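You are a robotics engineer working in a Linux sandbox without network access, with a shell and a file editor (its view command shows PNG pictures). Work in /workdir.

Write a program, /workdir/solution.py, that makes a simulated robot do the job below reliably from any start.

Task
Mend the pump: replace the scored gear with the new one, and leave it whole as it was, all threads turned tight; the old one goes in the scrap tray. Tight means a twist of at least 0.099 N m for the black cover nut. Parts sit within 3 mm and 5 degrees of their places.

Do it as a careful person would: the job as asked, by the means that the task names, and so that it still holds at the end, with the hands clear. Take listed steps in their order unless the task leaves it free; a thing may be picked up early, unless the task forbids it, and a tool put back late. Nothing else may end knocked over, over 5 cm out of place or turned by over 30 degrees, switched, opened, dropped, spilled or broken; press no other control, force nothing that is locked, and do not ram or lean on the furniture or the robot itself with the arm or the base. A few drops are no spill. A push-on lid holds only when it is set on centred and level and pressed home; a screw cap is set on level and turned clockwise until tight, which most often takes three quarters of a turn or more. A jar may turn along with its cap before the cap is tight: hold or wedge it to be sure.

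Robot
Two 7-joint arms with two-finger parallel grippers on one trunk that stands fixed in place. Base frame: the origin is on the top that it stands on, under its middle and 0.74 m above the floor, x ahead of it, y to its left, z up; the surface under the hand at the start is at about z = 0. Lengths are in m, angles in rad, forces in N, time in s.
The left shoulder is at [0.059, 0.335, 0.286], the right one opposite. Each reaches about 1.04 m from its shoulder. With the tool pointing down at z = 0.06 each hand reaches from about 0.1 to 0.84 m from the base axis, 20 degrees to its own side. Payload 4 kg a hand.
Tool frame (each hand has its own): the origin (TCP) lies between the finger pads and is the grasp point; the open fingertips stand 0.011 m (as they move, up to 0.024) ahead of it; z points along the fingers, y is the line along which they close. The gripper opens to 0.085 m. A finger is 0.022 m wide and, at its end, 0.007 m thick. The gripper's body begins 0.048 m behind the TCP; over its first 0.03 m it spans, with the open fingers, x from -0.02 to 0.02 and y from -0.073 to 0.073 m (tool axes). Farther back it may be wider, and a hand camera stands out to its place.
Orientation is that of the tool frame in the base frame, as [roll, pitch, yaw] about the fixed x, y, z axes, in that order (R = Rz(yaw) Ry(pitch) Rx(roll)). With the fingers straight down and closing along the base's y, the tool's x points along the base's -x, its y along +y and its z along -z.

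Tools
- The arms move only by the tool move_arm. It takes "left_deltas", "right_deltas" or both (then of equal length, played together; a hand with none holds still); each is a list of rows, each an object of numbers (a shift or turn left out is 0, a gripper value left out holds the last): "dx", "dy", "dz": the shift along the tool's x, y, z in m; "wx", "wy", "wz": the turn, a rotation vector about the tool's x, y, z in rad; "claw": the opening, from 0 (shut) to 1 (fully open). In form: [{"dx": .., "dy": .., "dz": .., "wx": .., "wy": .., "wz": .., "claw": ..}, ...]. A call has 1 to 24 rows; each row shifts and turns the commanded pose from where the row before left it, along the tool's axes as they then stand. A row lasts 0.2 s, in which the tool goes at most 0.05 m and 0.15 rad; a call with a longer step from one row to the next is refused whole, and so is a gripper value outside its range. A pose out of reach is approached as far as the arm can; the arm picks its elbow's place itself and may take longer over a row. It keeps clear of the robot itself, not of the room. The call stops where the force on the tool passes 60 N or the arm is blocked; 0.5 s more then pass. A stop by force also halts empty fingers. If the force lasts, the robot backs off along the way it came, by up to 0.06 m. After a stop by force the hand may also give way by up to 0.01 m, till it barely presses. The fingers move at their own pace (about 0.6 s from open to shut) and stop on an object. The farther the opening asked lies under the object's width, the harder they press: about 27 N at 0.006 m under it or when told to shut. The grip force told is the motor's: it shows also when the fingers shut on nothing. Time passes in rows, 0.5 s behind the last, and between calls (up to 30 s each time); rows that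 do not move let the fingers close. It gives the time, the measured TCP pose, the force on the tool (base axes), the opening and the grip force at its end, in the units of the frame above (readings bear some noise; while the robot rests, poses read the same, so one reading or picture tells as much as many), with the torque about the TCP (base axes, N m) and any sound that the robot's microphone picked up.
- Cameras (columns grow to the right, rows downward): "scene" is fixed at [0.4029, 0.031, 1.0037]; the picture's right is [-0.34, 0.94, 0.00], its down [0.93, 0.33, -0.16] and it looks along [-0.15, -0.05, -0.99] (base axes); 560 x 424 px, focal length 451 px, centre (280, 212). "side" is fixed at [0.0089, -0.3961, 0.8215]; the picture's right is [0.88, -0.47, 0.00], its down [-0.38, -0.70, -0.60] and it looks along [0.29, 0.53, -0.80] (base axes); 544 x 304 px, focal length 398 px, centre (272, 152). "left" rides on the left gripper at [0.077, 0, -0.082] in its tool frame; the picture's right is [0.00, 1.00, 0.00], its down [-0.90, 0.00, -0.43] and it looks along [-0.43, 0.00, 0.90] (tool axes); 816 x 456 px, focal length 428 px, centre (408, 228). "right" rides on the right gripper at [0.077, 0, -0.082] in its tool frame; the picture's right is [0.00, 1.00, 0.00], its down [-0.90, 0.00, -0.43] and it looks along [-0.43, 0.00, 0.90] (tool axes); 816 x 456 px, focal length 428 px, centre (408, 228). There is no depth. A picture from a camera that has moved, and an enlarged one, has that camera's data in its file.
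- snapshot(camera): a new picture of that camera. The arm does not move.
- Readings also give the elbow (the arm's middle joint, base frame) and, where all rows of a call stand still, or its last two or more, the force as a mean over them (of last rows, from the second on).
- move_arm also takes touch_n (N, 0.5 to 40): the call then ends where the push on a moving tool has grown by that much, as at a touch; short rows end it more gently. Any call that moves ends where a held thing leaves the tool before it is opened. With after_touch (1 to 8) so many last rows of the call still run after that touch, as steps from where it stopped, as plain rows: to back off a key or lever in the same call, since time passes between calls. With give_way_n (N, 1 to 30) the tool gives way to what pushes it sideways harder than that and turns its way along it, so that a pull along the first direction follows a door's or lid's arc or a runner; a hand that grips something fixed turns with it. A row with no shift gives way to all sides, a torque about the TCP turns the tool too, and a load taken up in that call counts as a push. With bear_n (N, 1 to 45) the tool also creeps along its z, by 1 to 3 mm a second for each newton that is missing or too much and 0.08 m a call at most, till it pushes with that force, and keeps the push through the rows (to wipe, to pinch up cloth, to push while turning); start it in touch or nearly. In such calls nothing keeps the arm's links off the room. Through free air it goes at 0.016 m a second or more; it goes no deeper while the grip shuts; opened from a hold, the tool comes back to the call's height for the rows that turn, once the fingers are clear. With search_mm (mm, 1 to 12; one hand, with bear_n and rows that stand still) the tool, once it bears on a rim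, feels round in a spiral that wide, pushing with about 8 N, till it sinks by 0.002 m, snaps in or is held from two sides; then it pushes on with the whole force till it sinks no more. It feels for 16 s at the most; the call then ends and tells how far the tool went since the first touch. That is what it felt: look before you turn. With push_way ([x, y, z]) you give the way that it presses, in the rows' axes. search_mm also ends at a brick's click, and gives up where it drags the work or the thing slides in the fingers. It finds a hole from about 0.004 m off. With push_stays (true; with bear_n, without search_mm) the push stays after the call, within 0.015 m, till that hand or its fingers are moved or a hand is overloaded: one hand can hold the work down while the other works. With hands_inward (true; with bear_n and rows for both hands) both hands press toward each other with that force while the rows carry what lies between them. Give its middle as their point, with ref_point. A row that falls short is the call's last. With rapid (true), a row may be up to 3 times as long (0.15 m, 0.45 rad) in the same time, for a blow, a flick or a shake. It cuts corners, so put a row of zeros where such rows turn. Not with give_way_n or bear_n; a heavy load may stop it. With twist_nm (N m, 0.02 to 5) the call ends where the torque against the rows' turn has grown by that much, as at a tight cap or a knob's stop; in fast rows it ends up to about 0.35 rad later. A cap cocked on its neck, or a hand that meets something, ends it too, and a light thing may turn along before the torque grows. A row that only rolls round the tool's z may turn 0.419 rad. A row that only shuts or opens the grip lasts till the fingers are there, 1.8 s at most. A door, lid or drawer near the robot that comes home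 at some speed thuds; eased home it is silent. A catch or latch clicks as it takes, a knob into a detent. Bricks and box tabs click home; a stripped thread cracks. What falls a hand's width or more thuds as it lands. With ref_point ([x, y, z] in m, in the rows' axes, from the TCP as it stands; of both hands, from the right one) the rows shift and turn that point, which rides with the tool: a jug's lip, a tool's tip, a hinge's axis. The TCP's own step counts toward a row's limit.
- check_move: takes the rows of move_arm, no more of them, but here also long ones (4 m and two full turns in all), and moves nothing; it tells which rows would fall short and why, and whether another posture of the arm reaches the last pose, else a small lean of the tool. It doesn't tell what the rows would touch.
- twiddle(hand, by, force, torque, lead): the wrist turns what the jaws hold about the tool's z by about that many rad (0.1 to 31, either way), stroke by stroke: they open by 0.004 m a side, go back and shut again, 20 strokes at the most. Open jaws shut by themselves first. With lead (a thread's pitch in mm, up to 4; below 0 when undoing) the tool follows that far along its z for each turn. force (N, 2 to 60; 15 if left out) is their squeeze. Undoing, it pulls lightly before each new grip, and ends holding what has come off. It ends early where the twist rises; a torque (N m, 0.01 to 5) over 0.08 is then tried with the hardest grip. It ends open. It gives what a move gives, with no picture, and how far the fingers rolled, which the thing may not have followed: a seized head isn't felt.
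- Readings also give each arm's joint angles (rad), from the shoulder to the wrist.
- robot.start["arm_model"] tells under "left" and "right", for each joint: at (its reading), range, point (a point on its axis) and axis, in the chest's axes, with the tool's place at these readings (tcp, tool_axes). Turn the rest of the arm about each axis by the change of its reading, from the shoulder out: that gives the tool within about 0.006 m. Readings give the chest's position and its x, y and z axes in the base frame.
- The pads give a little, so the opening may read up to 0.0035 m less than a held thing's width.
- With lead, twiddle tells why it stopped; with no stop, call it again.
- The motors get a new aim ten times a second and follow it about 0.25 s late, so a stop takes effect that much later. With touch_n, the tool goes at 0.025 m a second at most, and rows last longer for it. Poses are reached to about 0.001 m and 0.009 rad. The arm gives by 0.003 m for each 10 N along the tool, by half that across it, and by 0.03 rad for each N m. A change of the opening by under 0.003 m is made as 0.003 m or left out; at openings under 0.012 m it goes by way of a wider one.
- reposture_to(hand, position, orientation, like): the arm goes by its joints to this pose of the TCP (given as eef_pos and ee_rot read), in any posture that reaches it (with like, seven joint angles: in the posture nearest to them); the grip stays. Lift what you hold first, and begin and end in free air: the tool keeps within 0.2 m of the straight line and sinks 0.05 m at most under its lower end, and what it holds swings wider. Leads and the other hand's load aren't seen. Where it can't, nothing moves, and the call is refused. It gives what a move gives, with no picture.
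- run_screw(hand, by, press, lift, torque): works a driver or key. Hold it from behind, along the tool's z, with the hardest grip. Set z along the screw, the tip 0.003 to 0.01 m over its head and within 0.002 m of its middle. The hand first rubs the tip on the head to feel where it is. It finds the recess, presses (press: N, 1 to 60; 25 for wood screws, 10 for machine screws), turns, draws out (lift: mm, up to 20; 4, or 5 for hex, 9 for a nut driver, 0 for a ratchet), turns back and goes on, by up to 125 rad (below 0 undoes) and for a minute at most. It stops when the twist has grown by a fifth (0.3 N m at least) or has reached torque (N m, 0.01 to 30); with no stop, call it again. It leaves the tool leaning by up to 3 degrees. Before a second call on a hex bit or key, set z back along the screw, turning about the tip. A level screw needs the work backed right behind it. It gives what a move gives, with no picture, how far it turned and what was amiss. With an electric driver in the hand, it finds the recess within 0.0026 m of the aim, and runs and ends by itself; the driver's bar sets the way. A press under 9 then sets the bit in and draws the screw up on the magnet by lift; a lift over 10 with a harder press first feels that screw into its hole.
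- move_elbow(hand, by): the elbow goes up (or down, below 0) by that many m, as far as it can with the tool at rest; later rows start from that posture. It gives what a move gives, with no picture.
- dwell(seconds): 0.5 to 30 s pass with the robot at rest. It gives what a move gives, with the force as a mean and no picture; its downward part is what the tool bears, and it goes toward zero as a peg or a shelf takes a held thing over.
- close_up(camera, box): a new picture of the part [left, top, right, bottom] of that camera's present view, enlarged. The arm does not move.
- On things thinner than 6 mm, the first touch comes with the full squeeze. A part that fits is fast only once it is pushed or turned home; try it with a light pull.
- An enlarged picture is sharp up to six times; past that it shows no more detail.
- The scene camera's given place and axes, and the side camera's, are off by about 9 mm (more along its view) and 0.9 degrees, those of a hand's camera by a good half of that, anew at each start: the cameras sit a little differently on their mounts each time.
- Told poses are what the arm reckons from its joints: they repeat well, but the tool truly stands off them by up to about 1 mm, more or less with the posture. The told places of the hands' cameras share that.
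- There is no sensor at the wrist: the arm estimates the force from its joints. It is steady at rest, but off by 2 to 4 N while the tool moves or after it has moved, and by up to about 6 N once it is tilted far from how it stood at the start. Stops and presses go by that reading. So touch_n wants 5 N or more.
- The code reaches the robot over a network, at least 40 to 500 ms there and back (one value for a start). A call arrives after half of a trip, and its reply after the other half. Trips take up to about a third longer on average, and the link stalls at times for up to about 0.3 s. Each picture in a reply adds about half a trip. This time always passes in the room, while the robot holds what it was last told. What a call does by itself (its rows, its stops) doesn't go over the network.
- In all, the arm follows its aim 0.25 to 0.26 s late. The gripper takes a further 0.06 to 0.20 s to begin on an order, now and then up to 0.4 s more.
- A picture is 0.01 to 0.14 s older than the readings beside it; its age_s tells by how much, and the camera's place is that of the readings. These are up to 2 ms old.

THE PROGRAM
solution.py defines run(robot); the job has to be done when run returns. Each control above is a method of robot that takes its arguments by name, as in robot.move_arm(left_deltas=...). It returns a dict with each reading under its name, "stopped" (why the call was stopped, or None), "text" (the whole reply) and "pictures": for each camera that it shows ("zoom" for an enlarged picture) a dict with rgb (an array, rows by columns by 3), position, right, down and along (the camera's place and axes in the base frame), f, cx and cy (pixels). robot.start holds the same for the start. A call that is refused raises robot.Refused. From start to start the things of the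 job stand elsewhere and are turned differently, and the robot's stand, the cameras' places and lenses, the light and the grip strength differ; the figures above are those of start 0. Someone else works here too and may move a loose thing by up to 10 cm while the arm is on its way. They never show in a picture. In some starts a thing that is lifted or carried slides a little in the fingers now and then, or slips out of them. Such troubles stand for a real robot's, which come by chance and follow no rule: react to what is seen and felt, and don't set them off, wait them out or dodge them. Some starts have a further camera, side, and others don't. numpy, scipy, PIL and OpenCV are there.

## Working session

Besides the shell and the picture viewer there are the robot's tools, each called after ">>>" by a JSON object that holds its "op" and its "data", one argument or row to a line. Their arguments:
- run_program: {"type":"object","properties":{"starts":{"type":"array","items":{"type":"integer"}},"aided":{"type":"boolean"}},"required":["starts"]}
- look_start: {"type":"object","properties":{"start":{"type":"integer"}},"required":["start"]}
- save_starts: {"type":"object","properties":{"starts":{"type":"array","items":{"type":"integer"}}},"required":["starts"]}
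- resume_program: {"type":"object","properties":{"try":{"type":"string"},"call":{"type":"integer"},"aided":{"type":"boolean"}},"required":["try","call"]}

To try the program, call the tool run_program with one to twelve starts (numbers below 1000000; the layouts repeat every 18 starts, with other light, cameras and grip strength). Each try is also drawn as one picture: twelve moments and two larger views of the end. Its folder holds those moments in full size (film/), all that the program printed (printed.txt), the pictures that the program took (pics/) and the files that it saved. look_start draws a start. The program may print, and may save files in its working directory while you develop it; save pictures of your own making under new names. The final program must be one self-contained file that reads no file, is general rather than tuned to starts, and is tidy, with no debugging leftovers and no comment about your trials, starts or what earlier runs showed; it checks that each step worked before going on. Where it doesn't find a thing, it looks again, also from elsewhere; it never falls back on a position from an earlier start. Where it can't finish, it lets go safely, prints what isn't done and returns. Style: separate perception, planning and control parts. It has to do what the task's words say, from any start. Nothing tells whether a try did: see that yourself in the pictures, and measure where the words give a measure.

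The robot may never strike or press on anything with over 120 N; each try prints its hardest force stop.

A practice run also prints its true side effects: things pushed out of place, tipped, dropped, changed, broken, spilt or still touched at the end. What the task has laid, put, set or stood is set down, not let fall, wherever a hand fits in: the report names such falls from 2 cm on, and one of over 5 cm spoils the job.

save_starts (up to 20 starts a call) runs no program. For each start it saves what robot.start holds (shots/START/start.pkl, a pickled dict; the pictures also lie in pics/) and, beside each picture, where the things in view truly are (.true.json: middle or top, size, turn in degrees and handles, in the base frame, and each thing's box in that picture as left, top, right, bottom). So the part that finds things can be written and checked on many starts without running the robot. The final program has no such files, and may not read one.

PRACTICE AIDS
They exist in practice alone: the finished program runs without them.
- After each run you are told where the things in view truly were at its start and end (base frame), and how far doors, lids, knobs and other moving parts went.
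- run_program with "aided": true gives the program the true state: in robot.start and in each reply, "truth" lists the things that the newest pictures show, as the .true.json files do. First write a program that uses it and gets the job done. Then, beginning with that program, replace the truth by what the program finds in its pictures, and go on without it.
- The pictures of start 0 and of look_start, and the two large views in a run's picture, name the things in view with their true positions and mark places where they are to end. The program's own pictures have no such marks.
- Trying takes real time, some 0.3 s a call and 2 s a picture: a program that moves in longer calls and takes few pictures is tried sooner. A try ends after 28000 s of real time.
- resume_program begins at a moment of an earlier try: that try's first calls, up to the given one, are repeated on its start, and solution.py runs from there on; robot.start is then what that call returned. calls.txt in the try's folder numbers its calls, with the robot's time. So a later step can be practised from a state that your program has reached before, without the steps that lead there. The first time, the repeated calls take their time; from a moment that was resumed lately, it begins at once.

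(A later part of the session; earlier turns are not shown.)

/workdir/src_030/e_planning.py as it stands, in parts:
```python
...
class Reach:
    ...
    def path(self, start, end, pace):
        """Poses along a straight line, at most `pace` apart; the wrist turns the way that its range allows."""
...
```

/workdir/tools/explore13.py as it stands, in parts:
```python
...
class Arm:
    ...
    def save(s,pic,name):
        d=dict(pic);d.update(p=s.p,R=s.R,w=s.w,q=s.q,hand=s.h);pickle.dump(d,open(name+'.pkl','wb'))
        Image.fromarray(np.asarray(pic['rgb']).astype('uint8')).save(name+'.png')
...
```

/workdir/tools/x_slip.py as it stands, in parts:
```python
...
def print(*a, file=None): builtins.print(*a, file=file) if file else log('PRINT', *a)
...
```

>>> {"op": "run_program", "data": {
  "starts": [124,125,126,127,128,129,130,131,132,133,134,135],
  "aided": false
}}

```text
start 124: the program ran to its end; ended at 1122 s after 536 calls; force stops 0; side effects: none; picture: runs/033_start124/film.png
truly, at the start (base frame, m): drive gear middle [0.223, -0.11, 0.075], turned -72.0 degrees; new gear middle [0.137, 0.13, 0.037], turned -15.0 degrees; gear cover middle [0.223, -0.085, 0.082], turned -90.0 degrees; black cover nut middle [0.223, -0.038, 0.082], turned -90.0 degrees; black cover nut middle [0.185, -0.132, 0.082], turned -90.0 degrees; black cover nut middle [0.261, -0.132, 0.082], turned -90.0 degrees; scrap tray top [0.269, -0.281, 0.004], turned -87.0 degrees; gear pump leaflet middle [0.528, -0.034, 0.133], turned -90.0 degrees; gear pump body middle [0.223, -0.089, 0.051], turned -90.0 degrees; oil pump board middle [0.223, -0.089, 0.011], turned -90.0 degrees; blue work t-shirt middle [0.194, -0.564, 0.039], its own corners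 (two of the hem, then the upper outer ends) [[0.075, -0.508, 0.002], [0.15, -0.541, 0.002], [0.175, -0.63, 0.001], [0.126, -0.436, 0.001]], the middle of its top edge [0.313, -0.586, 0.002], 14% lying open; scrap tray middle [0.269, -0.281, 0.015], turned -87.0 degrees; gear board middle [0.226, 0.104, 0.007], turned -90.0 degrees
truly, at the end (base frame, m): drive gear middle [0.223, -0.111, 0.075], turned -72.0 degrees; new gear middle [0.223, -0.079, 0.067], turned -18.0 degrees; gear cover middle [0.223, -0.086, 0.082], turned -90.0 degrees; black cover nut middle [0.223, -0.038, 0.082], turned 139.0 degrees; black cover nut middle [0.185, -0.132, 0.082], turned -102.0 degrees; black cover nut middle [0.261, -0.132, 0.082], turned 139.0 degrees; scored gear middle [0.269, -0.282, 0.027], turned -87.0 degrees; scrap tray top [0.269, -0.281, 0.004], turned -87.0 degrees; folded work t-shirt middle [0.445, 0.363, 0.029], turned -89.0 degrees; folded work t-shirt middle [0.438, 0.361, 0.009], turned -91.0 degrees
The first nut is tight: it stands firm against 0.158 N m.
The second nut is tight: it stands firm against 0.158 N m.
The third nut is tight: it stands firm against 0.158 N m.
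The pump is mended.

start 125: the program ran to its end; ended at 1056 s after 543 calls; force stops 0; side effects: none; picture: runs/033_start125/film.png
truly, at the start (base frame, m): drive gear middle [0.294, 0.031, 0.075], turned -72.0 degrees; new gear middle [0.251, 0.241, 0.037], turned -177.0 degrees; gear cover middle [0.294, 0.056, 0.082], turned -90.0 degrees; black cover nut middle [0.294, 0.103, 0.082], turned -90.0 degrees; black cover nut middle [0.256, 0.009, 0.082], turned -90.0 degrees; black cover nut middle [0.332, 0.009, 0.082], turned -90.0 degrees; scrap tray top [0.332, -0.168, 0.004], turned -100.0 degrees; scrap tray middle [0.332, -0.168, 0.015], turned -100.0 degrees; gear pump body middle [0.294, 0.052, 0.051], turned -90.0 degrees; gear board middle [0.296, 0.245, 0.007], turned -90.0 degrees; oil pump board middle [0.294, 0.052, 0.011], turned -90.0 degrees; gear pump leaflet middle [0.599, 0.108, 0.133], turned -90.0 degrees; crane pump handle middle [0.822, -0.14, 0.374], turned to -0.0 degrees (shut 0.0, open 40.0); blue work t-shirt middle [0.265, -0.423, 0.039], its own corners (two of the hem, then the upper outer ends) [[0.145, -0.367, 0.002], [0.22, -0.399, 0.002], [0.245, -0.489, 0.001], [0.197, -0.295, 0.001]], the middle of its top edge [0.384, -0.445, 0.002], 14% lying open
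truly, at the end (base frame, m): drive gear middle [0.294, 0.031, 0.075], turned -73.0 degrees; new gear middle [0.295, 0.063, 0.067], turned -162.0 degrees; gear cover middle [0.295, 0.056, 0.082], turned -91.0 degrees; black cover nut middle [0.295, 0.103, 0.082], turned 138.0 degrees; black cover nut middle [0.256, 0.01, 0.082], turned 138.0 degrees; black cover nut middle [0.332, 0.009, 0.082], turned 139.0 degrees; scored gear middle [0.332, -0.168, 0.027], turned -100.0 degrees; scrap tray top [0.332, -0.168, 0.004], turned -100.0 degrees; blue work t-shirt middle [0.265, -0.423, 0.039], its own corners (two of the hem, then the upper outer ends) [[0.145, -0.367, 0.002], [0.22, -0.399, 0.002], [0.245, -0.489, 0.001], [0.197, -0.295, 0.001]], the middle of its top edge [0.384, -0.445, 0.002], 14% lying open; folded work t-shirt middle [0.516, 0.505, 0.029], turned -89.0 degrees
truly, parts that move: crane pump handle turns from 0 (shut) to 40 (open) degrees: -0 at the start, -0 to -0 on the way, -0 at the end
The first nut is tight: it stands firm against 0.158 N m.
The second nut is tight: it stands firm against 0.158 N m.
The third nut is tight: it stands firm against 0.158 N m.
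The pump is mended.

start 126: the program ran to its end; ended at 1054 s after 554 calls; force stops 0; side effects: none; picture: runs/033_start126/film.png
truly, at the start (base frame, m): drive gear middle [0.294, 0.031, 0.075], turned -72.0 degrees; new gear middle [0.22, 0.214, 0.037], turned 87.0 degrees; gear cover middle [0.294, 0.056, 0.082], turned -90.0 degrees; black cover nut middle [0.294, 0.103, 0.082], turned -90.0 degrees; black cover nut middle [0.256, 0.009, 0.082], turned -90.0 degrees; black cover nut middle [0.332, 0.009, 0.082], turned -90.0 degrees; scrap tray top [0.339, -0.168, 0.004], turned -79.0 degrees; gear pump leaflet middle [0.599, 0.107, 0.133], turned -90.0 degrees; scrap tray middle [0.339, -0.168, 0.015], turned -79.0 degrees; gear board middle [0.296, 0.245, 0.007], turned -90.0 degrees; gear pump body middle [0.294, 0.052, 0.051], turned -90.0 degrees; crane pump handle middle [0.822, -0.14, 0.374], turned to -0.0 degrees (shut 0.0, open 40.0); oil pump board middle [0.294, 0.052, 0.011], turned -90.0 degrees; blue work t-shirt middle [0.264, -0.423, 0.039], its own corners (two of the hem, then the upper outer ends) [[0.145, -0.367, 0.002], [0.22, -0.399, 0.002], [0.245, -0.489, 0.001], [0.197, -0.295, 0.001]], the middle of its top edge [0.384, -0.445, 0.002], 14% lying open
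truly, at the end (base frame, m): drive gear middle [0.295, 0.032, 0.075], turned -72.0 degrees; new gear middle [0.295, 0.064, 0.067], turned 90.0 degrees; gear cover middle [0.296, 0.057, 0.082], turned -90.0 degrees; black cover nut middle [0.295, 0.104, 0.082], turned 144.0 degrees; black cover nut middle [0.257, 0.01, 0.082], turned 144.0 degrees; black cover nut middle [0.333, 0.01, 0.082], turned 144.0 degrees; scored gear middle [0.34, -0.169, 0.027], turned -79.0 degrees; scrap tray top [0.339, -0.168, 0.004], turned -79.0 degrees; blue work t-shirt middle [0.264, -0.423, 0.039], its own corners (two of the hem, then the upper outer ends) [[0.145, -0.367, 0.002], [0.22, -0.399, 0.002], [0.245, -0.489, 0.001], [0.197, -0.295, 0.001]], the middle of its top edge [0.384, -0.445, 0.002], 14% lying open; folded work t-shirt middle [0.516, 0.504, 0.029], turned -89.0 degrees
truly, parts that move: crane pump handle turns from 0 (shut) to 40 (open) degrees: -0 at the start, -0 to -0 on the way, -0 at the end
Setback: the second nut stopped short of its place.
The first nut is tight: it stands firm against 0.134 N m.
The second nut is tight: it stands firm against 0.134 N m.
The third nut is tight: it stands firm against 0.134 N m.
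The pump is mended.

start 127: the program ran to its end; ended at 1013 s after 539 calls; force stops 0; side effects: none; picture: runs/033_start127/film.png
truly, at the start (base frame, m): drive gear middle [0.294, 0.031, 0.075], turned -72.0 degrees; new gear middle [0.195, 0.256, 0.037], turned 80.0 degrees; gear cover middle [0.294, 0.056, 0.082], turned -90.0 degrees; black cover nut middle [0.294, 0.103, 0.082], turned -90.0 degrees; black cover nut middle [0.256, 0.009, 0.082], turned -90.0 degrees; black cover nut middle [0.332, 0.009, 0.082], turned -90.0 degrees; scrap tray top [0.343, -0.149, 0.004], turned -87.0 degrees; scrap tray middle [0.343, -0.149, 0.015], turned -87.0 degrees; gear pump leaflet middle [0.599, 0.108, 0.133], turned -90.0 degrees; gear pump body middle [0.294, 0.052, 0.051], turned -90.0 degrees; oil pump board middle [0.294, 0.052, 0.011], turned -90.0 degrees; gear board middle [0.296, 0.245, 0.007], turned -90.0 degrees; blue work t-shirt middle [0.265, -0.423, 0.039], its own corners (two of the hem, then the upper outer ends) [[0.145, -0.367, 0.002], [0.22, -0.399, 0.002], [0.245, -0.489, 0.001], [0.197, -0.295, 0.001]], the middle of its top edge [0.384, -0.445, 0.002], 14% lying open
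truly, at the end (base frame, m): drive gear middle [0.296, 0.03, 0.075], turned -71.0 degrees; new gear middle [0.295, 0.062, 0.067], turned 90.0 degrees; gear cover middle [0.296, 0.055, 0.082], turned -90.0 degrees; black cover nut middle [0.295, 0.102, 0.082], turned 140.0 degrees; black cover nut middle [0.257, 0.008, 0.082], turned 140.0 degrees; black cover nut middle [0.333, 0.008, 0.082], turned 142.0 degrees; scored gear middle [0.344, -0.149, 0.027], turned -87.0 degrees; scrap tray top [0.343, -0.149, 0.004], turned -87.0 degrees; blue work t-shirt middle [0.265, -0.423, 0.039], its own corners (two of the hem, then the upper outer ends) [[0.145, -0.367, 0.002], [0.22, -0.399, 0.002], [0.245, -0.489, 0.001], [0.197, -0.295, 0.001]], the middle of its top edge [0.384, -0.445, 0.002], 14% lying open; folded work t-shirt middle [0.516, 0.505, 0.029], turned -89.0 degrees
The first nut is tight: it stands firm against 0.158 N m.
The second nut is tight: it stands firm against 0.158 N m.
The third nut is tight: it stands firm against 0.158 N m.
The pump is mended.

start 128: the program ran to its end; ended at 1259 s after 554 calls; force stops 0; side effects: none; picture: runs/033_start128/film.png
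truly, at the start (base frame, m): drive gear middle [0.294, 0.031, 0.075], turned -72.0 degrees; new gear middle [0.266, 0.265, 0.037], turned -171.0 degrees; gear cover middle [0.294, 0.056, 0.082], turned -90.0 degrees; black cover nut middle [0.294, 0.103, 0.082], turned -90.0 degrees; black cover nut middle [0.256, 0.009, 0.082], turned -90.0 degrees; black cover nut middle [0.332, 0.009, 0.082], turned -90.0 degrees; scrap tray top [0.351, -0.16, 0.004], turned -106.0 degrees; gear pump leaflet middle [0.6, 0.111, 0.133], turned -89.0 degrees; scrap tray middle [0.351, -0.16, 0.015], turned -106.0 degrees; gear board middle [0.296, 0.245, 0.007], turned -90.0 degrees; gear pump body middle [0.294, 0.052, 0.051], turned -90.0 degrees; oil pump board middle [0.294, 0.052, 0.011], turned -90.0 degrees; folded work t-shirt middle [0.516, 0.505, 0.029], turned -89.0 degrees; folded work t-shirt middle [0.508, 0.503, 0.009], turned -91.0 degrees; blue work t-shirt middle [0.265, -0.423, 0.039], its own corners (two of the hem, then the upper outer ends) [[0.145, -0.367, 0.002], [0.22, -0.399, 0.002], [0.245, -0.489, 0.001], [0.197, -0.295, 0.001]], the middle of its top edge [0.384, -0.445, 0.002], 14% lying open
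truly, at the end (base frame, m): drive gear middle [0.293, 0.032, 0.075], turned -72.0 degrees; new gear middle [0.293, 0.064, 0.067], turned -162.0 degrees; gear cover middle [0.293, 0.057, 0.082], turned -90.0 degrees; black cover nut middle [0.293, 0.104, 0.082], turned 139.0 degrees; black cover nut middle [0.255, 0.01, 0.082], turned 140.0 degrees; black cover nut middle [0.331, 0.01, 0.082], turned 137.0 degrees; scored gear middle [0.352, -0.16, 0.027], turned -70.0 degrees; scrap tray top [0.351, -0.16, 0.004], turned -106.0 degrees; blue work t-shirt middle [0.265, -0.423, 0.039], its own corners (two of the hem, then the upper outer ends) [[0.145, -0.367, 0.002], [0.22, -0.399, 0.002], [0.245, -0.489, 0.001], [0.197, -0.295, 0.001]], the middle of its top edge [0.384, -0.445, 0.002], 14% lying open; folded work t-shirt middle [0.516, 0.505, 0.029], turned -89.0 degrees
The first nut is tight: it stands firm against 0.158 N m.
The second nut is tight: it stands firm against 0.158 N m.
The third nut is tight: it stands firm against 0.158 N m.
The pump is mended.

start 129: the program ran to its end; ended at 1126 s after 543 calls; force stops 0; side effects: none; picture: runs/033_start129/film.png
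truly, at the start (base frame, m): drive gear middle [0.294, -0.039, 0.075], turned -72.0 degrees; new gear middle [0.25, 0.219, 0.037], turned 163.0 degrees; gear cover middle [0.294, -0.015, 0.082], turned -90.0 degrees; black cover nut middle [0.294, 0.033, 0.082], turned -90.0 degrees; black cover nut middle [0.256, -0.061, 0.082], turned -90.0 degrees; black cover nut middle [0.332, -0.061, 0.082], turned -90.0 degrees; scrap tray top [0.325, -0.243, 0.004], turned -89.0 degrees; gear pump body middle [0.294, -0.018, 0.051], turned -90.0 degrees; scrap tray middle [0.325, -0.243, 0.015], turned -89.0 degrees; gear pump leaflet middle [0.599, 0.037, 0.133], turned -90.0 degrees; oil pump board middle [0.294, -0.018, 0.011], turned -90.0 degrees; gear board middle [0.296, 0.175, 0.007], turned -90.0 degrees; blue work t-shirt middle [0.265, -0.494, 0.039], its own corners (two of the hem, then the upper outer ends) [[0.145, -0.437, 0.002], [0.22, -0.47, 0.002], [0.245, -0.56, 0.001], [0.197, -0.366, 0.001]], the middle of its top edge [0.384, -0.515, 0.002], 14% lying open
truly, at the end (base frame, m): drive gear middle [0.293, -0.038, 0.075], turned -72.0 degrees; new gear middle [0.293, -0.006, 0.067], turned 161.0 degrees; gear cover middle [0.293, -0.013, 0.082], turned -90.0 degrees; black cover nut middle [0.293, 0.034, 0.082], turned 141.0 degrees; black cover nut middle [0.255, -0.06, 0.082], turned 136.0 degrees; black cover nut middle [0.331, -0.06, 0.082], turned 139.0 degrees; scored gear middle [0.327, -0.243, 0.027], turned -89.0 degrees; scrap tray top [0.325, -0.243, 0.004], turned -89.0 degrees; folded work t-shirt middle [0.516, 0.434, 0.029], turned -89.0 degrees; blue work t-shirt middle [0.265, -0.494, 0.039], its own corners (two of the hem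, then the upper outer ends) [[0.145, -0.437, 0.002], [0.22, -0.47, 0.002], [0.245, -0.56, 0.001], [0.197, -0.366, 0.001]], the middle of its top edge [0.384, -0.515, 0.002], 14% lying open; folded work t-shirt middle [0.508, 0.432, 0.009], turned -91.0 degrees
The first nut is tight: it stands firm against 0.158 N m.
The second nut is tight: it stands firm against 0.158 N m.
The third nut is tight: it stands firm against 0.158 N m.
The pump is mended.

start 130: the program ran to its end; ended at 1241 s after 556 calls; force stops 0; side effects: none; picture: runs/033_start130/film.png
truly, at the start (base frame, m): drive gear middle [0.294, -0.039, 0.075], turned -72.0 degrees; new gear middle [0.2, 0.168, 0.037], turned 67.0 degrees; gear cover middle [0.294, -0.015, 0.082], turned -90.0 degrees; black cover nut middle [0.294, 0.033, 0.082], turned -90.0 degrees; black cover nut middle [0.256, -0.061, 0.082], turned -90.0 degrees; black cover nut middle [0.332, -0.061, 0.082], turned -90.0 degrees; scrap tray top [0.296, -0.247, 0.004], turned -116.0 degrees; gear pump leaflet middle [0.599, 0.037, 0.133], turned -90.0 degrees; scrap tray middle [0.296, -0.247, 0.015], turned -116.0 degrees; gear pump body middle [0.294, -0.018, 0.051], turned -90.0 degrees; gear board middle [0.296, 0.175, 0.007], turned -90.0 degrees; oil pump board middle [0.294, -0.018, 0.011], turned -90.0 degrees; blue work t-shirt middle [0.264, -0.494, 0.039], its own corners (two of the hem, then the upper outer ends) [[0.145, -0.437, 0.002], [0.22, -0.47, 0.002], [0.245, -0.56, 0.001], [0.197, -0.366, 0.001]], the middle of its top edge [0.384, -0.516, 0.002], 14% lying open; crane pump handle middle [0.822, -0.211, 0.374], turned to -0.0 degrees (shut 0.0, open 40.0)
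truly, at the end (base frame, m): drive gear middle [0.295, -0.041, 0.075], turned -73.0 degrees; new gear middle [0.295, -0.009, 0.067], turned 53.0 degrees; gear cover middle [0.295, -0.016, 0.082], turned -90.0 degrees; black cover nut middle [0.295, 0.031, 0.082], turned -40.0 degrees; black cover nut middle [0.257, -0.063, 0.082], turned -158.0 degrees; black cover nut middle [0.333, -0.062, 0.082], turned 140.0 degrees; scored gear middle [0.297, -0.248, 0.027], turned -80.0 degrees; scrap tray top [0.296, -0.247, 0.004], turned -116.0 degrees; folded work t-shirt middle [0.516, 0.434, 0.029], turned -89.0 degrees; blue work t-shirt middle [0.264, -0.494, 0.039], its own corners (two of the hem, then the upper outer ends) [[0.145, -0.437, 0.002], [0.22, -0.47, 0.002], [0.245, -0.56, 0.001], [0.197, -0.366, 0.001]], the middle of its top edge [0.384, -0.516, 0.002], 14% lying open; folded work t-shirt middle [0.508, 0.432, 0.009], turned -91.0 degrees; crane pump handle middle [0.822, -0.211, 0.374], turned to -0.0 degrees (shut 0.0, open 40.0)
truly, parts that move: crane pump handle turns from 0 (shut) to 40 (open) degrees: -0 at the start, -0 to -0 on the way, -0 at the end
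Setback: the first nut stopped short of its place.
The first nut is tight: it stands firm against 0.158 N m.
The second nut is tight: it stands firm against 0.158 N m.
The third nut is tight: it stands firm against 0.158 N m.
The pump is mended.

start 131: the program ran to its end; ended at 1095 s after 545 calls; force stops 0; side effects: none; picture: runs/033_start131/film.png
truly, at the start (base frame, m): drive gear middle [0.223, -0.11, 0.075], turned -72.0 degrees; new gear middle [0.147, 0.151, 0.037], turned 88.0 degrees; gear cover middle [0.223, -0.085, 0.082], turned -90.0 degrees; black cover nut middle [0.223, -0.038, 0.082], turned -90.0 degrees; black cover nut middle [0.185, -0.132, 0.082], turned -90.0 degrees; black cover nut middle [0.261, -0.132, 0.082], turned -90.0 degrees; scrap tray top [0.265, -0.312, 0.004], turned -118.0 degrees; gear pump leaflet middle [0.528, -0.034, 0.133], turned -90.0 degrees; blue work t-shirt middle [0.194, -0.564, 0.039], its own corners (two of the hem, then the upper outer ends) [[0.075, -0.508, 0.002], [0.15, -0.541, 0.002], [0.175, -0.63, 0.001], [0.126, -0.436, 0.001]], the middle of its top edge [0.313, -0.586, 0.002], 14% lying open; scrap tray middle [0.265, -0.312, 0.015], turned -118.0 degrees; gear pump body middle [0.223, -0.089, 0.051], turned -90.0 degrees; oil pump board middle [0.223, -0.089, 0.011], turned -90.0 degrees
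truly, at the end (base frame, m): drive gear middle [0.222, -0.11, 0.075], turned -72.0 degrees; new gear middle [0.222, -0.078, 0.067], turned 90.0 degrees; gear cover middle [0.222, -0.085, 0.082], turned -90.0 degrees; black cover nut middle [0.222, -0.038, 0.082], turned -160.0 degrees; black cover nut middle [0.184, -0.132, 0.082], turned -101.0 degrees; black cover nut middle [0.26, -0.132, 0.082], turned -159.0 degrees; scored gear middle [0.266, -0.312, 0.027], turned -83.0 degrees; scrap tray top [0.265, -0.312, 0.004], turned -118.0 degrees; folded work t-shirt middle [0.445, 0.363, 0.029], turned -89.0 degrees; folded work t-shirt middle [0.438, 0.361, 0.009], turned -91.0 degrees
The first nut is tight: it stands firm against 0.158 N m.
The second nut is tight: it stands firm against 0.158 N m.
The third nut is tight: it stands firm against 0.158 N m.
The pump is mended.

start 132: the program ran to its end; ended at 1270 s after 544 calls; force stops 0; side effects: none; picture: runs/033_start132/film.png
truly, at the start (base frame, m): drive gear middle [0.294, -0.039, 0.075], turned -72.0 degrees; new gear middle [0.242, 0.163, 0.037], turned 38.0 degrees; gear cover middle [0.294, -0.015, 0.082], turned -90.0 degrees; black cover nut middle [0.294, 0.033, 0.082], turned -90.0 degrees; black cover nut middle [0.256, -0.061, 0.082], turned -90.0 degrees; black cover nut middle [0.332, -0.061, 0.082], turned -90.0 degrees; scrap tray top [0.277, -0.211, 0.004], turned -84.0 degrees; gear pump leaflet middle [0.599, 0.037, 0.133], turned -90.0 degrees; gear board middle [0.296, 0.175, 0.007], turned -90.0 degrees; gear pump body middle [0.294, -0.018, 0.051], turned -90.0 degrees; oil pump board middle [0.294, -0.018, 0.011], turned -90.0 degrees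; crane pump handle middle [0.822, -0.21, 0.374], turned to -0.0 degrees (shut 0.0, open 40.0); scrap tray middle [0.277, -0.211, 0.015], turned -84.0 degrees; blue work t-shirt middle [0.265, -0.494, 0.039], its own corners (two of the hem, then the upper outer ends) [[0.145, -0.437, 0.002], [0.22, -0.47, 0.002], [0.245, -0.56, 0.001], [0.197, -0.366, 0.001]], the middle of its top edge [0.384, -0.515, 0.002], 14% lying open; folded work t-shirt middle [0.516, 0.434, 0.029], turned -89.0 degrees; folded work t-shirt middle [0.508, 0.432, 0.009], turned -91.0 degrees
truly, at the end (base frame, m): drive gear middle [0.292, -0.039, 0.075], turned -73.0 degrees; new gear middle [0.292, -0.007, 0.067], turned 18.0 degrees; gear cover middle [0.292, -0.015, 0.082], turned -90.0 degrees; black cover nut middle [0.292, 0.033, 0.082], turned 139.0 degrees; black cover nut middle [0.254, -0.061, 0.082], turned 141.0 degrees; black cover nut middle [0.33, -0.061, 0.082], turned 140.0 degrees; scored gear middle [0.278, -0.213, 0.027], turned -83.0 degrees; scrap tray top [0.277, -0.211, 0.004], turned -84.0 degrees; folded work t-shirt middle [0.516, 0.434, 0.029], turned -89.0 degrees; blue work t-shirt middle [0.265, -0.494, 0.039], its own corners (two of the hem, then the upper outer ends) [[0.145, -0.437, 0.002], [0.22, -0.47, 0.002], [0.245, -0.56, 0.001], [0.197, -0.366, 0.001]], the middle of its top edge [0.384, -0.515, 0.002], 14% lying open; folded work t-shirt middle [0.508, 0.432, 0.009], turned -91.0 degrees
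truly, parts that move: crane pump handle turns from 0 (shut) to 40 (open) degrees: -0 at the start, -0 to -0 on the way, -0 at the end
The first nut is tight: it stands firm against 0.158 N m.
The second nut is tight: it stands firm against 0.158 N m.
The third nut is tight: it stands firm against 0.158 N m.
The pump is mended.

start 133: the program ran to its end; ended at 1187 s after 540 calls; force stops 0; side effects: none; picture: runs/033_start133/film.png
truly, at the start (base frame, m): drive gear middle [0.223, -0.11, 0.075], turned -72.0 degrees; new gear middle [0.147, 0.12, 0.037], turned 152.0 degrees; gear cover middle [0.223, -0.085, 0.082], turned -90.0 degrees; black cover nut middle [0.223, -0.038, 0.082], turned -90.0 degrees; black cover nut middle [0.185, -0.132, 0.082], turned -90.0 degrees; black cover nut middle [0.261, -0.132, 0.082], turned -90.0 degrees; scrap tray top [0.245, -0.275, 0.004], turned -87.0 degrees; gear pump leaflet middle [0.528, -0.034, 0.133], turned -90.0 degrees; crane pump handle middle [0.751, -0.281, 0.374], turned to -0.0 degrees (shut 0.0, open 40.0); blue work t-shirt middle [0.194, -0.564, 0.039], its own corners (two of the hem, then the upper outer ends) [[0.074, -0.508, 0.002], [0.149, -0.541, 0.002], [0.174, -0.63, 0.001], [0.126, -0.436, 0.001]], the middle of its top edge [0.313, -0.586, 0.002], 14% lying open; gear pump body middle [0.223, -0.089, 0.051], turned -90.0 degrees; scrap tray middle [0.245, -0.275, 0.015], turned -87.0 degrees; oil pump board middle [0.223, -0.089, 0.011], turned -90.0 degrees
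truly, at the end (base frame, m): drive gear middle [0.222, -0.109, 0.075], turned -72.0 degrees; new gear middle [0.222, -0.077, 0.067], turned 162.0 degrees; gear cover middle [0.222, -0.084, 0.082], turned -90.0 degrees; black cover nut middle [0.222, -0.037, 0.082], turned -156.0 degrees; black cover nut middle [0.184, -0.131, 0.082], turned -97.0 degrees; black cover nut middle [0.26, -0.131, 0.082], turned 144.0 degrees; scored gear middle [0.245, -0.276, 0.027], turned -87.0 degrees; scrap tray top [0.245, -0.275, 0.004], turned -87.0 degrees; crane pump handle middle [0.751, -0.281, 0.374], turned to -0.0 degrees (shut 0.0, open 40.0); folded work t-shirt middle [0.445, 0.363, 0.029], turned -89.0 degrees; folded work t-shirt middle [0.438, 0.361, 0.009], turned -91.0 degrees
truly, parts that move: crane pump handle turns from 0 (shut) to 40 (open) degrees: -0 at the start, -0 to -0 on the way, -0 at the end
The first nut is tight: it stands firm against 0.151 N m.
The second nut is tight: it stands firm against 0.151 N m.
The third nut is tight: it stands firm against 0.151 N m.
The pump is mended.

start 134: the program ran to its end; ended at 1019 s after 528 calls; force stops 0; side effects: none; picture: runs/033_start134/film.png
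truly, at the start (base frame, m): drive gear middle [0.294, 0.031, 0.075], turned -72.0 degrees; new gear middle [0.238, 0.276, 0.037], turned -78.0 degrees; gear cover middle [0.294, 0.056, 0.082], turned -90.0 degrees; black cover nut middle [0.294, 0.103, 0.082], turned -90.0 degrees; black cover nut middle [0.256, 0.009, 0.082], turned -90.0 degrees; black cover nut middle [0.332, 0.009, 0.082], turned -90.0 degrees; scrap tray top [0.305, -0.183, 0.004], turned -53.0 degrees; scrap tray middle [0.305, -0.183, 0.015], turned -53.0 degrees; gear pump body middle [0.294, 0.052, 0.051], turned -90.0 degrees; gear pump leaflet middle [0.599, 0.108, 0.133], turned -90.0 degrees; oil pump board middle [0.294, 0.052, 0.011], turned -90.0 degrees; gear board middle [0.296, 0.245, 0.007], turned -90.0 degrees; blue work t-shirt middle [0.265, -0.423, 0.039], its own corners (two of the hem, then the upper outer ends) [[0.145, -0.367, 0.002], [0.22, -0.399, 0.002], [0.245, -0.489, 0.001], [0.197, -0.295, 0.001]], the middle of its top edge [0.384, -0.445, 0.002], 14% lying open
truly, at the end (base frame, m): drive gear middle [0.294, 0.03, 0.075], turned -72.0 degrees; new gear middle [0.294, 0.062, 0.067], turned -91.0 degrees; gear cover middle [0.294, 0.054, 0.082], turned -90.0 degrees; black cover nut middle [0.294, 0.102, 0.082], turned 138.0 degrees; black cover nut middle [0.256, 0.008, 0.082], turned 138.0 degrees; black cover nut middle [0.332, 0.008, 0.082], turned 140.0 degrees; scored gear middle [0.306, -0.184, 0.027], turned -91.0 degrees; scrap tray top [0.305, -0.183, 0.004], turned -53.0 degrees; blue work t-shirt middle [0.265, -0.423, 0.039], its own corners (two of the hem, then the upper outer ends) [[0.145, -0.367, 0.002], [0.22, -0.399, 0.002], [0.245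, -0.489, 0.001], [0.197, -0.295, 0.001]], the middle of its top edge [0.384, -0.445, 0.002], 14% lying open; folded work t-shirt middle [0.516, 0.505, 0.029], turned -89.0 degrees
The first nut is tight: it stands firm against 0.158 N m.
The second nut is tight: it stands firm against 0.158 N m.
The third nut is tight: it stands firm against 0.158 N m.
The pump is mended.

start 135: the program ran to its end; ended at 1037 s after 551 calls; force stops 0; side effects: none; picture: runs/033_start135/film.png
truly, at the start (base frame, m): drive gear middle [0.294, 0.031, 0.075], turned -72.0 degrees; new gear middle [0.201, 0.216, 0.037], turned -170.0 degrees; gear cover middle [0.294, 0.056, 0.082], turned -90.0 degrees; black cover nut middle [0.294, 0.103, 0.082], turned -90.0 degrees; black cover nut middle [0.256, 0.009, 0.082], turned -90.0 degrees; black cover nut middle [0.332, 0.009, 0.082], turned -90.0 degrees; scrap tray top [0.31, -0.158, 0.004], turned -83.0 degrees; gear pump leaflet middle [0.601, 0.11, 0.133], turned -89.0 degrees; gear board middle [0.29, 0.243, 0.007], turned -87.0 degrees; folded work t-shirt middle [0.516, 0.505, 0.029], turned -89.0 degrees; gear pump body middle [0.294, 0.052, 0.051], turned -90.0 degrees; scrap tray middle [0.31, -0.158, 0.015], turned -83.0 degrees; folded work t-shirt middle [0.508, 0.503, 0.009], turned -91.0 degrees; oil pump board middle [0.294, 0.052, 0.011], turned -90.0 degrees
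truly, at the end (base frame, m): drive gear middle [0.293, 0.033, 0.075], turned -72.0 degrees; new gear middle [0.293, 0.065, 0.067], turned -163.0 degrees; gear cover middle [0.293, 0.058, 0.082], turned -90.0 degrees; black cover nut middle [0.293, 0.105, 0.082], turned 144.0 degrees; black cover nut middle [0.255, 0.011, 0.082], turned -96.0 degrees; black cover nut middle [0.331, 0.011, 0.082], turned 143.0 degrees; scored gear middle [0.311, -0.159, 0.027], turned -84.0 degrees; scrap tray top [0.31, -0.158, 0.004], turned -83.0 degrees; blue work t-shirt middle [0.265, -0.423, 0.039], its own corners (two of the hem, then the upper outer ends) [[0.145, -0.367, 0.002], [0.22, -0.399, 0.002], [0.245, -0.489, 0.001], [0.197, -0.295, 0.001]], the middle of its top edge [0.384, -0.445, 0.002], 14% lying open; folded work t-shirt middle [0.516, 0.505, 0.029], turned -89.0 degrees
Setback: the cover has left the fingers.
The first nut is tight: it stands firm against 0.144 N m.
The second nut is tight: it stands firm against 0.144 N m.
The third nut is tight: it stands firm against 0.144 N m.
The pump is mended.
```

```bash
cd /workdir && cmp solution.py runs/033_start124/solution.py && echo same-file && cp -r src src_033 2>/dev/null; cp solution.py tools/final_033.py
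python - <<'E'
from PIL import Image, ImageDraw
import glob
W,H=400,300
sheet=Image.new('RGB',(4*W,3*H))
for k,s in enumerate(range(124,136)):
    d=f'runs/033_start{s}'
    f=sorted(glob.glob(d+'/film/*.png'))[-1]
    im=Image.open(f).convert('RGB').resize((W,H)); ImageDraw.Draw(im).text((5,5),str(s),fill='yellow')
    sheet.paste(im,(k%4*W,k//4*H))
sheet.save('view/ends.png')
sheet=Image.new('RGB',(4*W,3*224))
for k,s in enumerate(range(124,136)):
    d=f'runs/033_start{s}'
    z=sorted(glob.glob(d+'/pics/*_zoom.png'))
    im=Image.open(z[-5]).convert('RGB').resize((W,224)); ImageDraw.Draw(im).text((5,5),str(s),fill='yellow')
    sheet.paste(im,(k%4*W,k//4*224))
sheet.save('view/covers.png')
E
```

```text
same-file
```

View /workdir/view/ends.png

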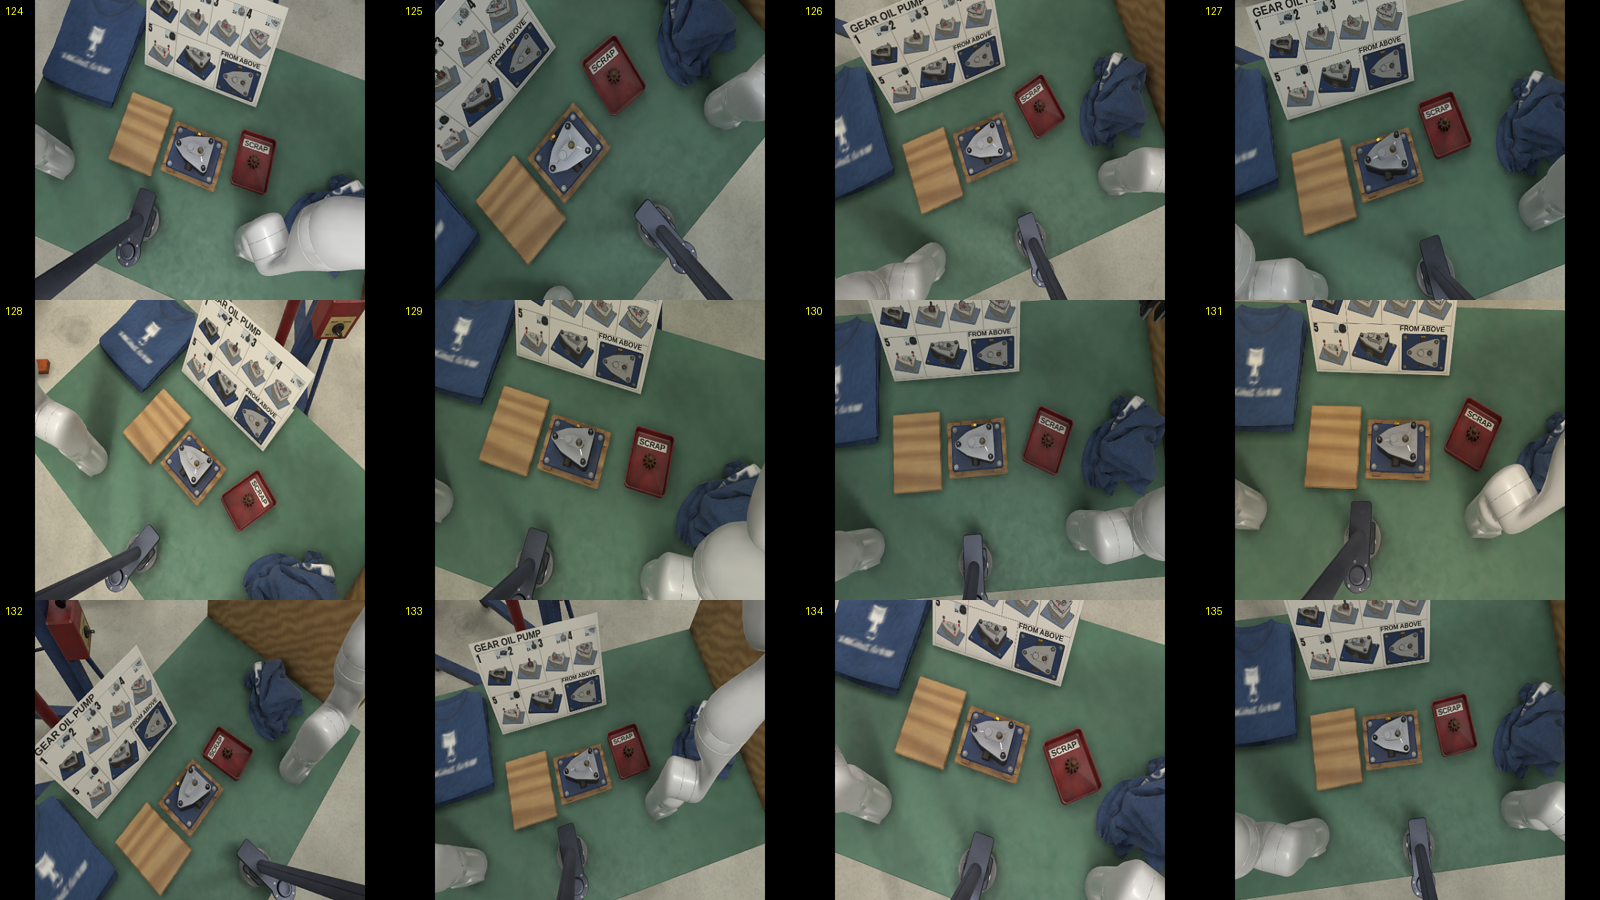

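View /workdir/view/covers.png

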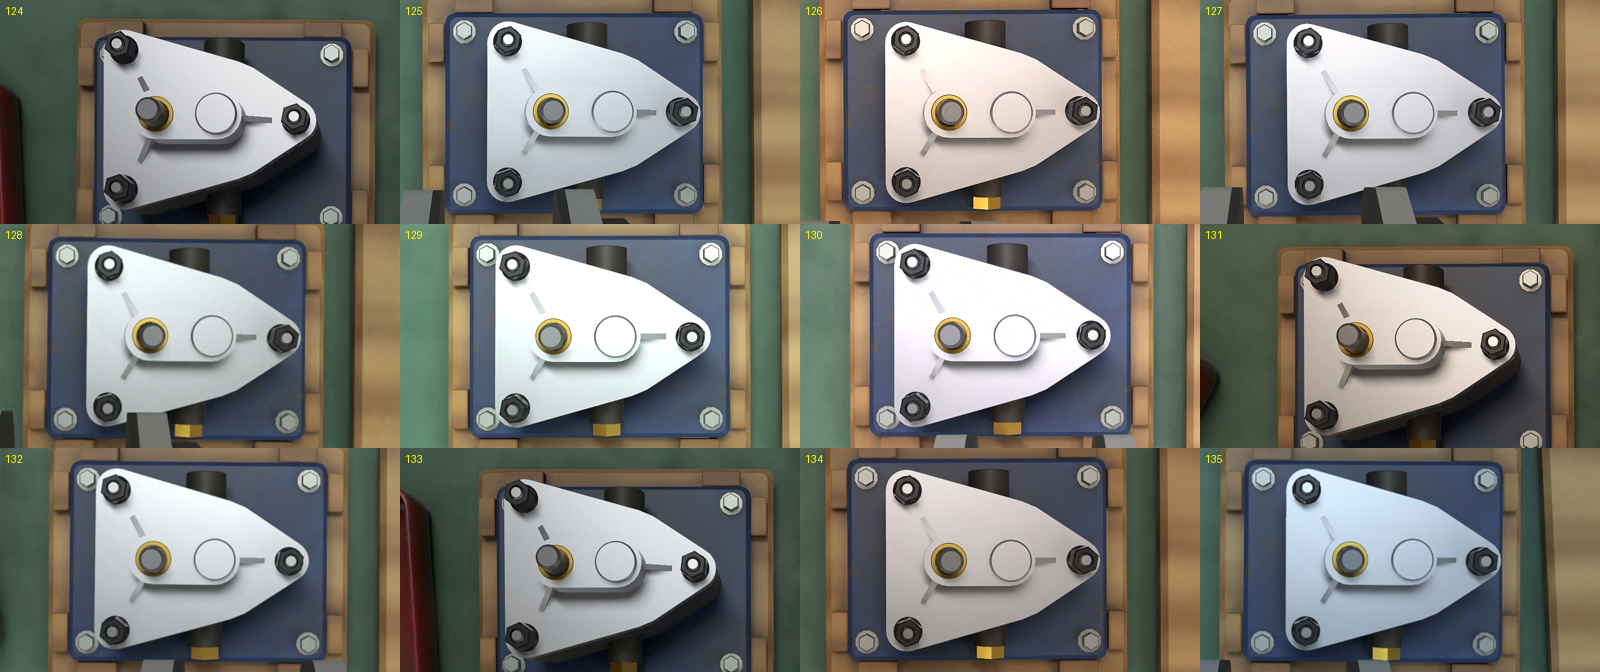

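```bash
cd /workdir && for s in 126 130 135; do echo == $s; awk '{c=($4=="move_arm")?"m":($4=="snapshot")?"S":($4=="close_up")?"z":($4=="twiddle")?"T":substr($4,1,1); printf "%s",c; if(NR%100==0)print "  "NR}' runs/033_start$s/calls.txt; echo; done; echo == 127;  awk '{c=($4=="move_arm")?"m":($4=="snapshot")?"S":($4=="close_up")?"z":($4=="twiddle")?"T":substr($4,1,1); printf "%s",c; if(NR%100==0)print "  "NR}' runs/033_start127/calls.txt; echo
python - <<'E'
from PIL import Image, ImageDraw
import glob,os
for s in (126,130,135):
    fs=sorted(glob.glob(f'runs/033_start{s}/pics/*_zoom.png'))
    W,H,C=146,82,11
    R=-(-len(fs)//C)
    sheet=Image.new('RGB',(C*W,R*H))
    for k,f in enumerate(fs):
        im=Image.open(f).convert('RGB').resize((W,H)); ImageDraw.Draw(im).text((2,2),os.path.basename(f)[:3],fill='yellow')
        sheet.paste(im,(k%C*W,k//C*H))
    sheet.save(f'view/z{s}.png'); print(s,len(fs))
E
```

```text
== 126
mrmrmmSzzmzmmmSzzmzmmSzzzmSzmSmmzzmzmmSmmmmSmmmSmmmSmmmSmmmSmmmSmmmSmmmSmmmSmmmmmSmzmmmmzmmzzmzmmSmm  100
mmSmmmSmmmSmmmSmmmSmmmSmmmSmmmSmmmSmmmmmSmzmmmmzmmzzmzmmSmmmmSmmmSmmmSmmmSmmmSmmmSmmmSmmmSmmmSmmmmmS  200
mSmzmmmmzmmzzmzmmmmmSmzmmmmzmmzzmzmmmmmzzmzmmmmzzmmmzmzmmmmzzmmzzmzmmmmmmmmzzmmzmzmmmmzzmzmmmmmmmmmm  300
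zzmmzmzmmmmmzzmzmmmmmmmmmSmmmSmmmSmmmSmmmSmmmSmmmSmmmSmmmSmmmzmzmmmmzzmzmmmmmmmzzmzmmmmmmmmSmmmSmmmS  400
mmmSmmmSmmmSmmmSmmmSmmmSmmmzmzmmmmzzmzmmmmmmmmmmSmmmSmmmSmmmSmmmSmmmSmmmSmmmSmmmzzmzmmSmTmSmTmSmmmzz  500
mzmmSmTmSmTmSmmmzzmzmmSmTmSmTmSmTmSmTmSmmmSzzmSzzzzzmm
== 130
mrmrmmSzzmzmmmSzzmzmmSzzzmSzmSmmzzmzmmSmmmmSmmmSmmmSmmmSmmmSmmmSmmmSmmmSmmmSmmmmmSmzmmmmzmmzzmzmmSmm  100
mmSmmmSmmmSmmmSmmmSmmmSmmmSmmmSmmmSmmmmmSmzmmmmzmmmzzmzmmSmmmmSmmmSmmmSmmmSmmmSmmmSmmmSmmmSmmmSmmmmm  200
SmzmmmmzmmzzmzmmmmmSmzmmmmzmmzzmzmmmmmzzmzmmmmzzmmmzmzmmmmzzmzzmzmmmmmmmmmmzzmmmzmzmmmmzzmzmmmmmmmzz  300
mmzmmzmmmmmzzmzmmmmmmmmzzmzmmmmmmmSmmmSmmmSmmmSmmmSmmmSmmmSmmmSmmmSmmmSmmmzmzmmmmzzmzmmmmmmmSmmmSmmm  400
SmmmSmmmSmmmSmmmSmmmSmmmSmmmmmzmzmmmmzzmzmmmmmmmmSmmmSmmmSmmmSmmmSmmmSmmmSmmmSmmmSmmmzzmzmmSmTmSmTmS  500
mTmSmmmzzmzmmSmTmSmTmSmmmzzmzmmSmTmSmTmSmmmmSzzmSzzzzzmm
== 135
mrmrmmSzzmzmmmSzzmzmmSzzzmSzmSmmzzmzmmSmmmmSmmmSmmmSmmmSmmmSmmmSmmmSmmmSmmmSmmmmmSmzmmmmzmmzzmzmmSmm  100
mmSmmmSmmmSmmmSmmmSmmmSmmmSmmmSmmmSmmmmmSmzmmmmzmmmzzmzmmSmmmmSmmmSmmmSmmmSmmmSmmmSmmmSmmmSmmmSmmmmm  200
SmzmmmmzmmzzmzmmmmmmmSzmSmmzzmzmmmmmSmzmmmmzmmzzmzmmmmmzzmzmmmmzzmmmzmzmmmmzzmzzmzmmmmmmmzzmmmzmzmmm  300
mzzmzmmmmmmmzzmmzmzmmmmmzzmzmmmmmmmSmmmSmmmSmmmSmmmSmmmSmmmSmmmSmmmSmmmzmzmmmmzzmzmmmmmmmmmmmSmmmSmm  400
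mSmmmSmmmSmmmSmmmSmmmSmmmSmmmzmzmmmmzzmzmmmmmmmmSmmmSmmmSmmmSmmmSmmmSmmmSmmmSmmmSmmmzzmzmmSmTmSmTmSm  500
mmzzmmzmmSmTmSmTmSmmmzzmzmmSmTmSmTmSmmmSzzmSzzzzzmm
== 127
mrmrmmSzzmzmmmSzzmzmmSzzzmSzmSmmzzmzmmSmmmmSmmmSmmmSmmmSmmmSmmmSmmmSmmmSmmmSmmmmmSmzmmmmzmmzzmzmmSmm  100
mmSmmmSmmmSmmmSmmmSmmmSmmmSmmmSmmmSmmmmmSmzmmmmzmmzzmzmmSmmmmSmmmSmmmSmmmSmmmSmmmSmmmSmmmSmmmSmmmmmS  200
mzmmmmzmmzzmzmmmmmSmzmmmmzmmzzmzmmmmmzzmzmmmmzzmmmzmzmmmmzzmzzmzmmmmmmmmmmmzzmmzmzmmmmzzmzmmmmmmmmmm  300
mzzmmzmzmmmmmzzmzmmmmmmmmmmmSmmmSmmmSmmmSmmmSmmmSmmmSmmmSmmmSmmmzmzmmmmzzmzmmmmmmmmSmmmSmmmSmmmSmmmS  400
mmmSmmmSmmmSmmmSmmmzmzmmmmzzmzmmmmmmmSmmmSmmmSmmmSmmmSmmmSmmmSmmmSmmmSmmmzzmzmmSmTmSmTmSmmmzzmzmmSmT  500
mSmTmSmmmzzmzmmSmTmSmTmSmmmSzzmSzzzzzmm
126 88
130 88
135 89
```

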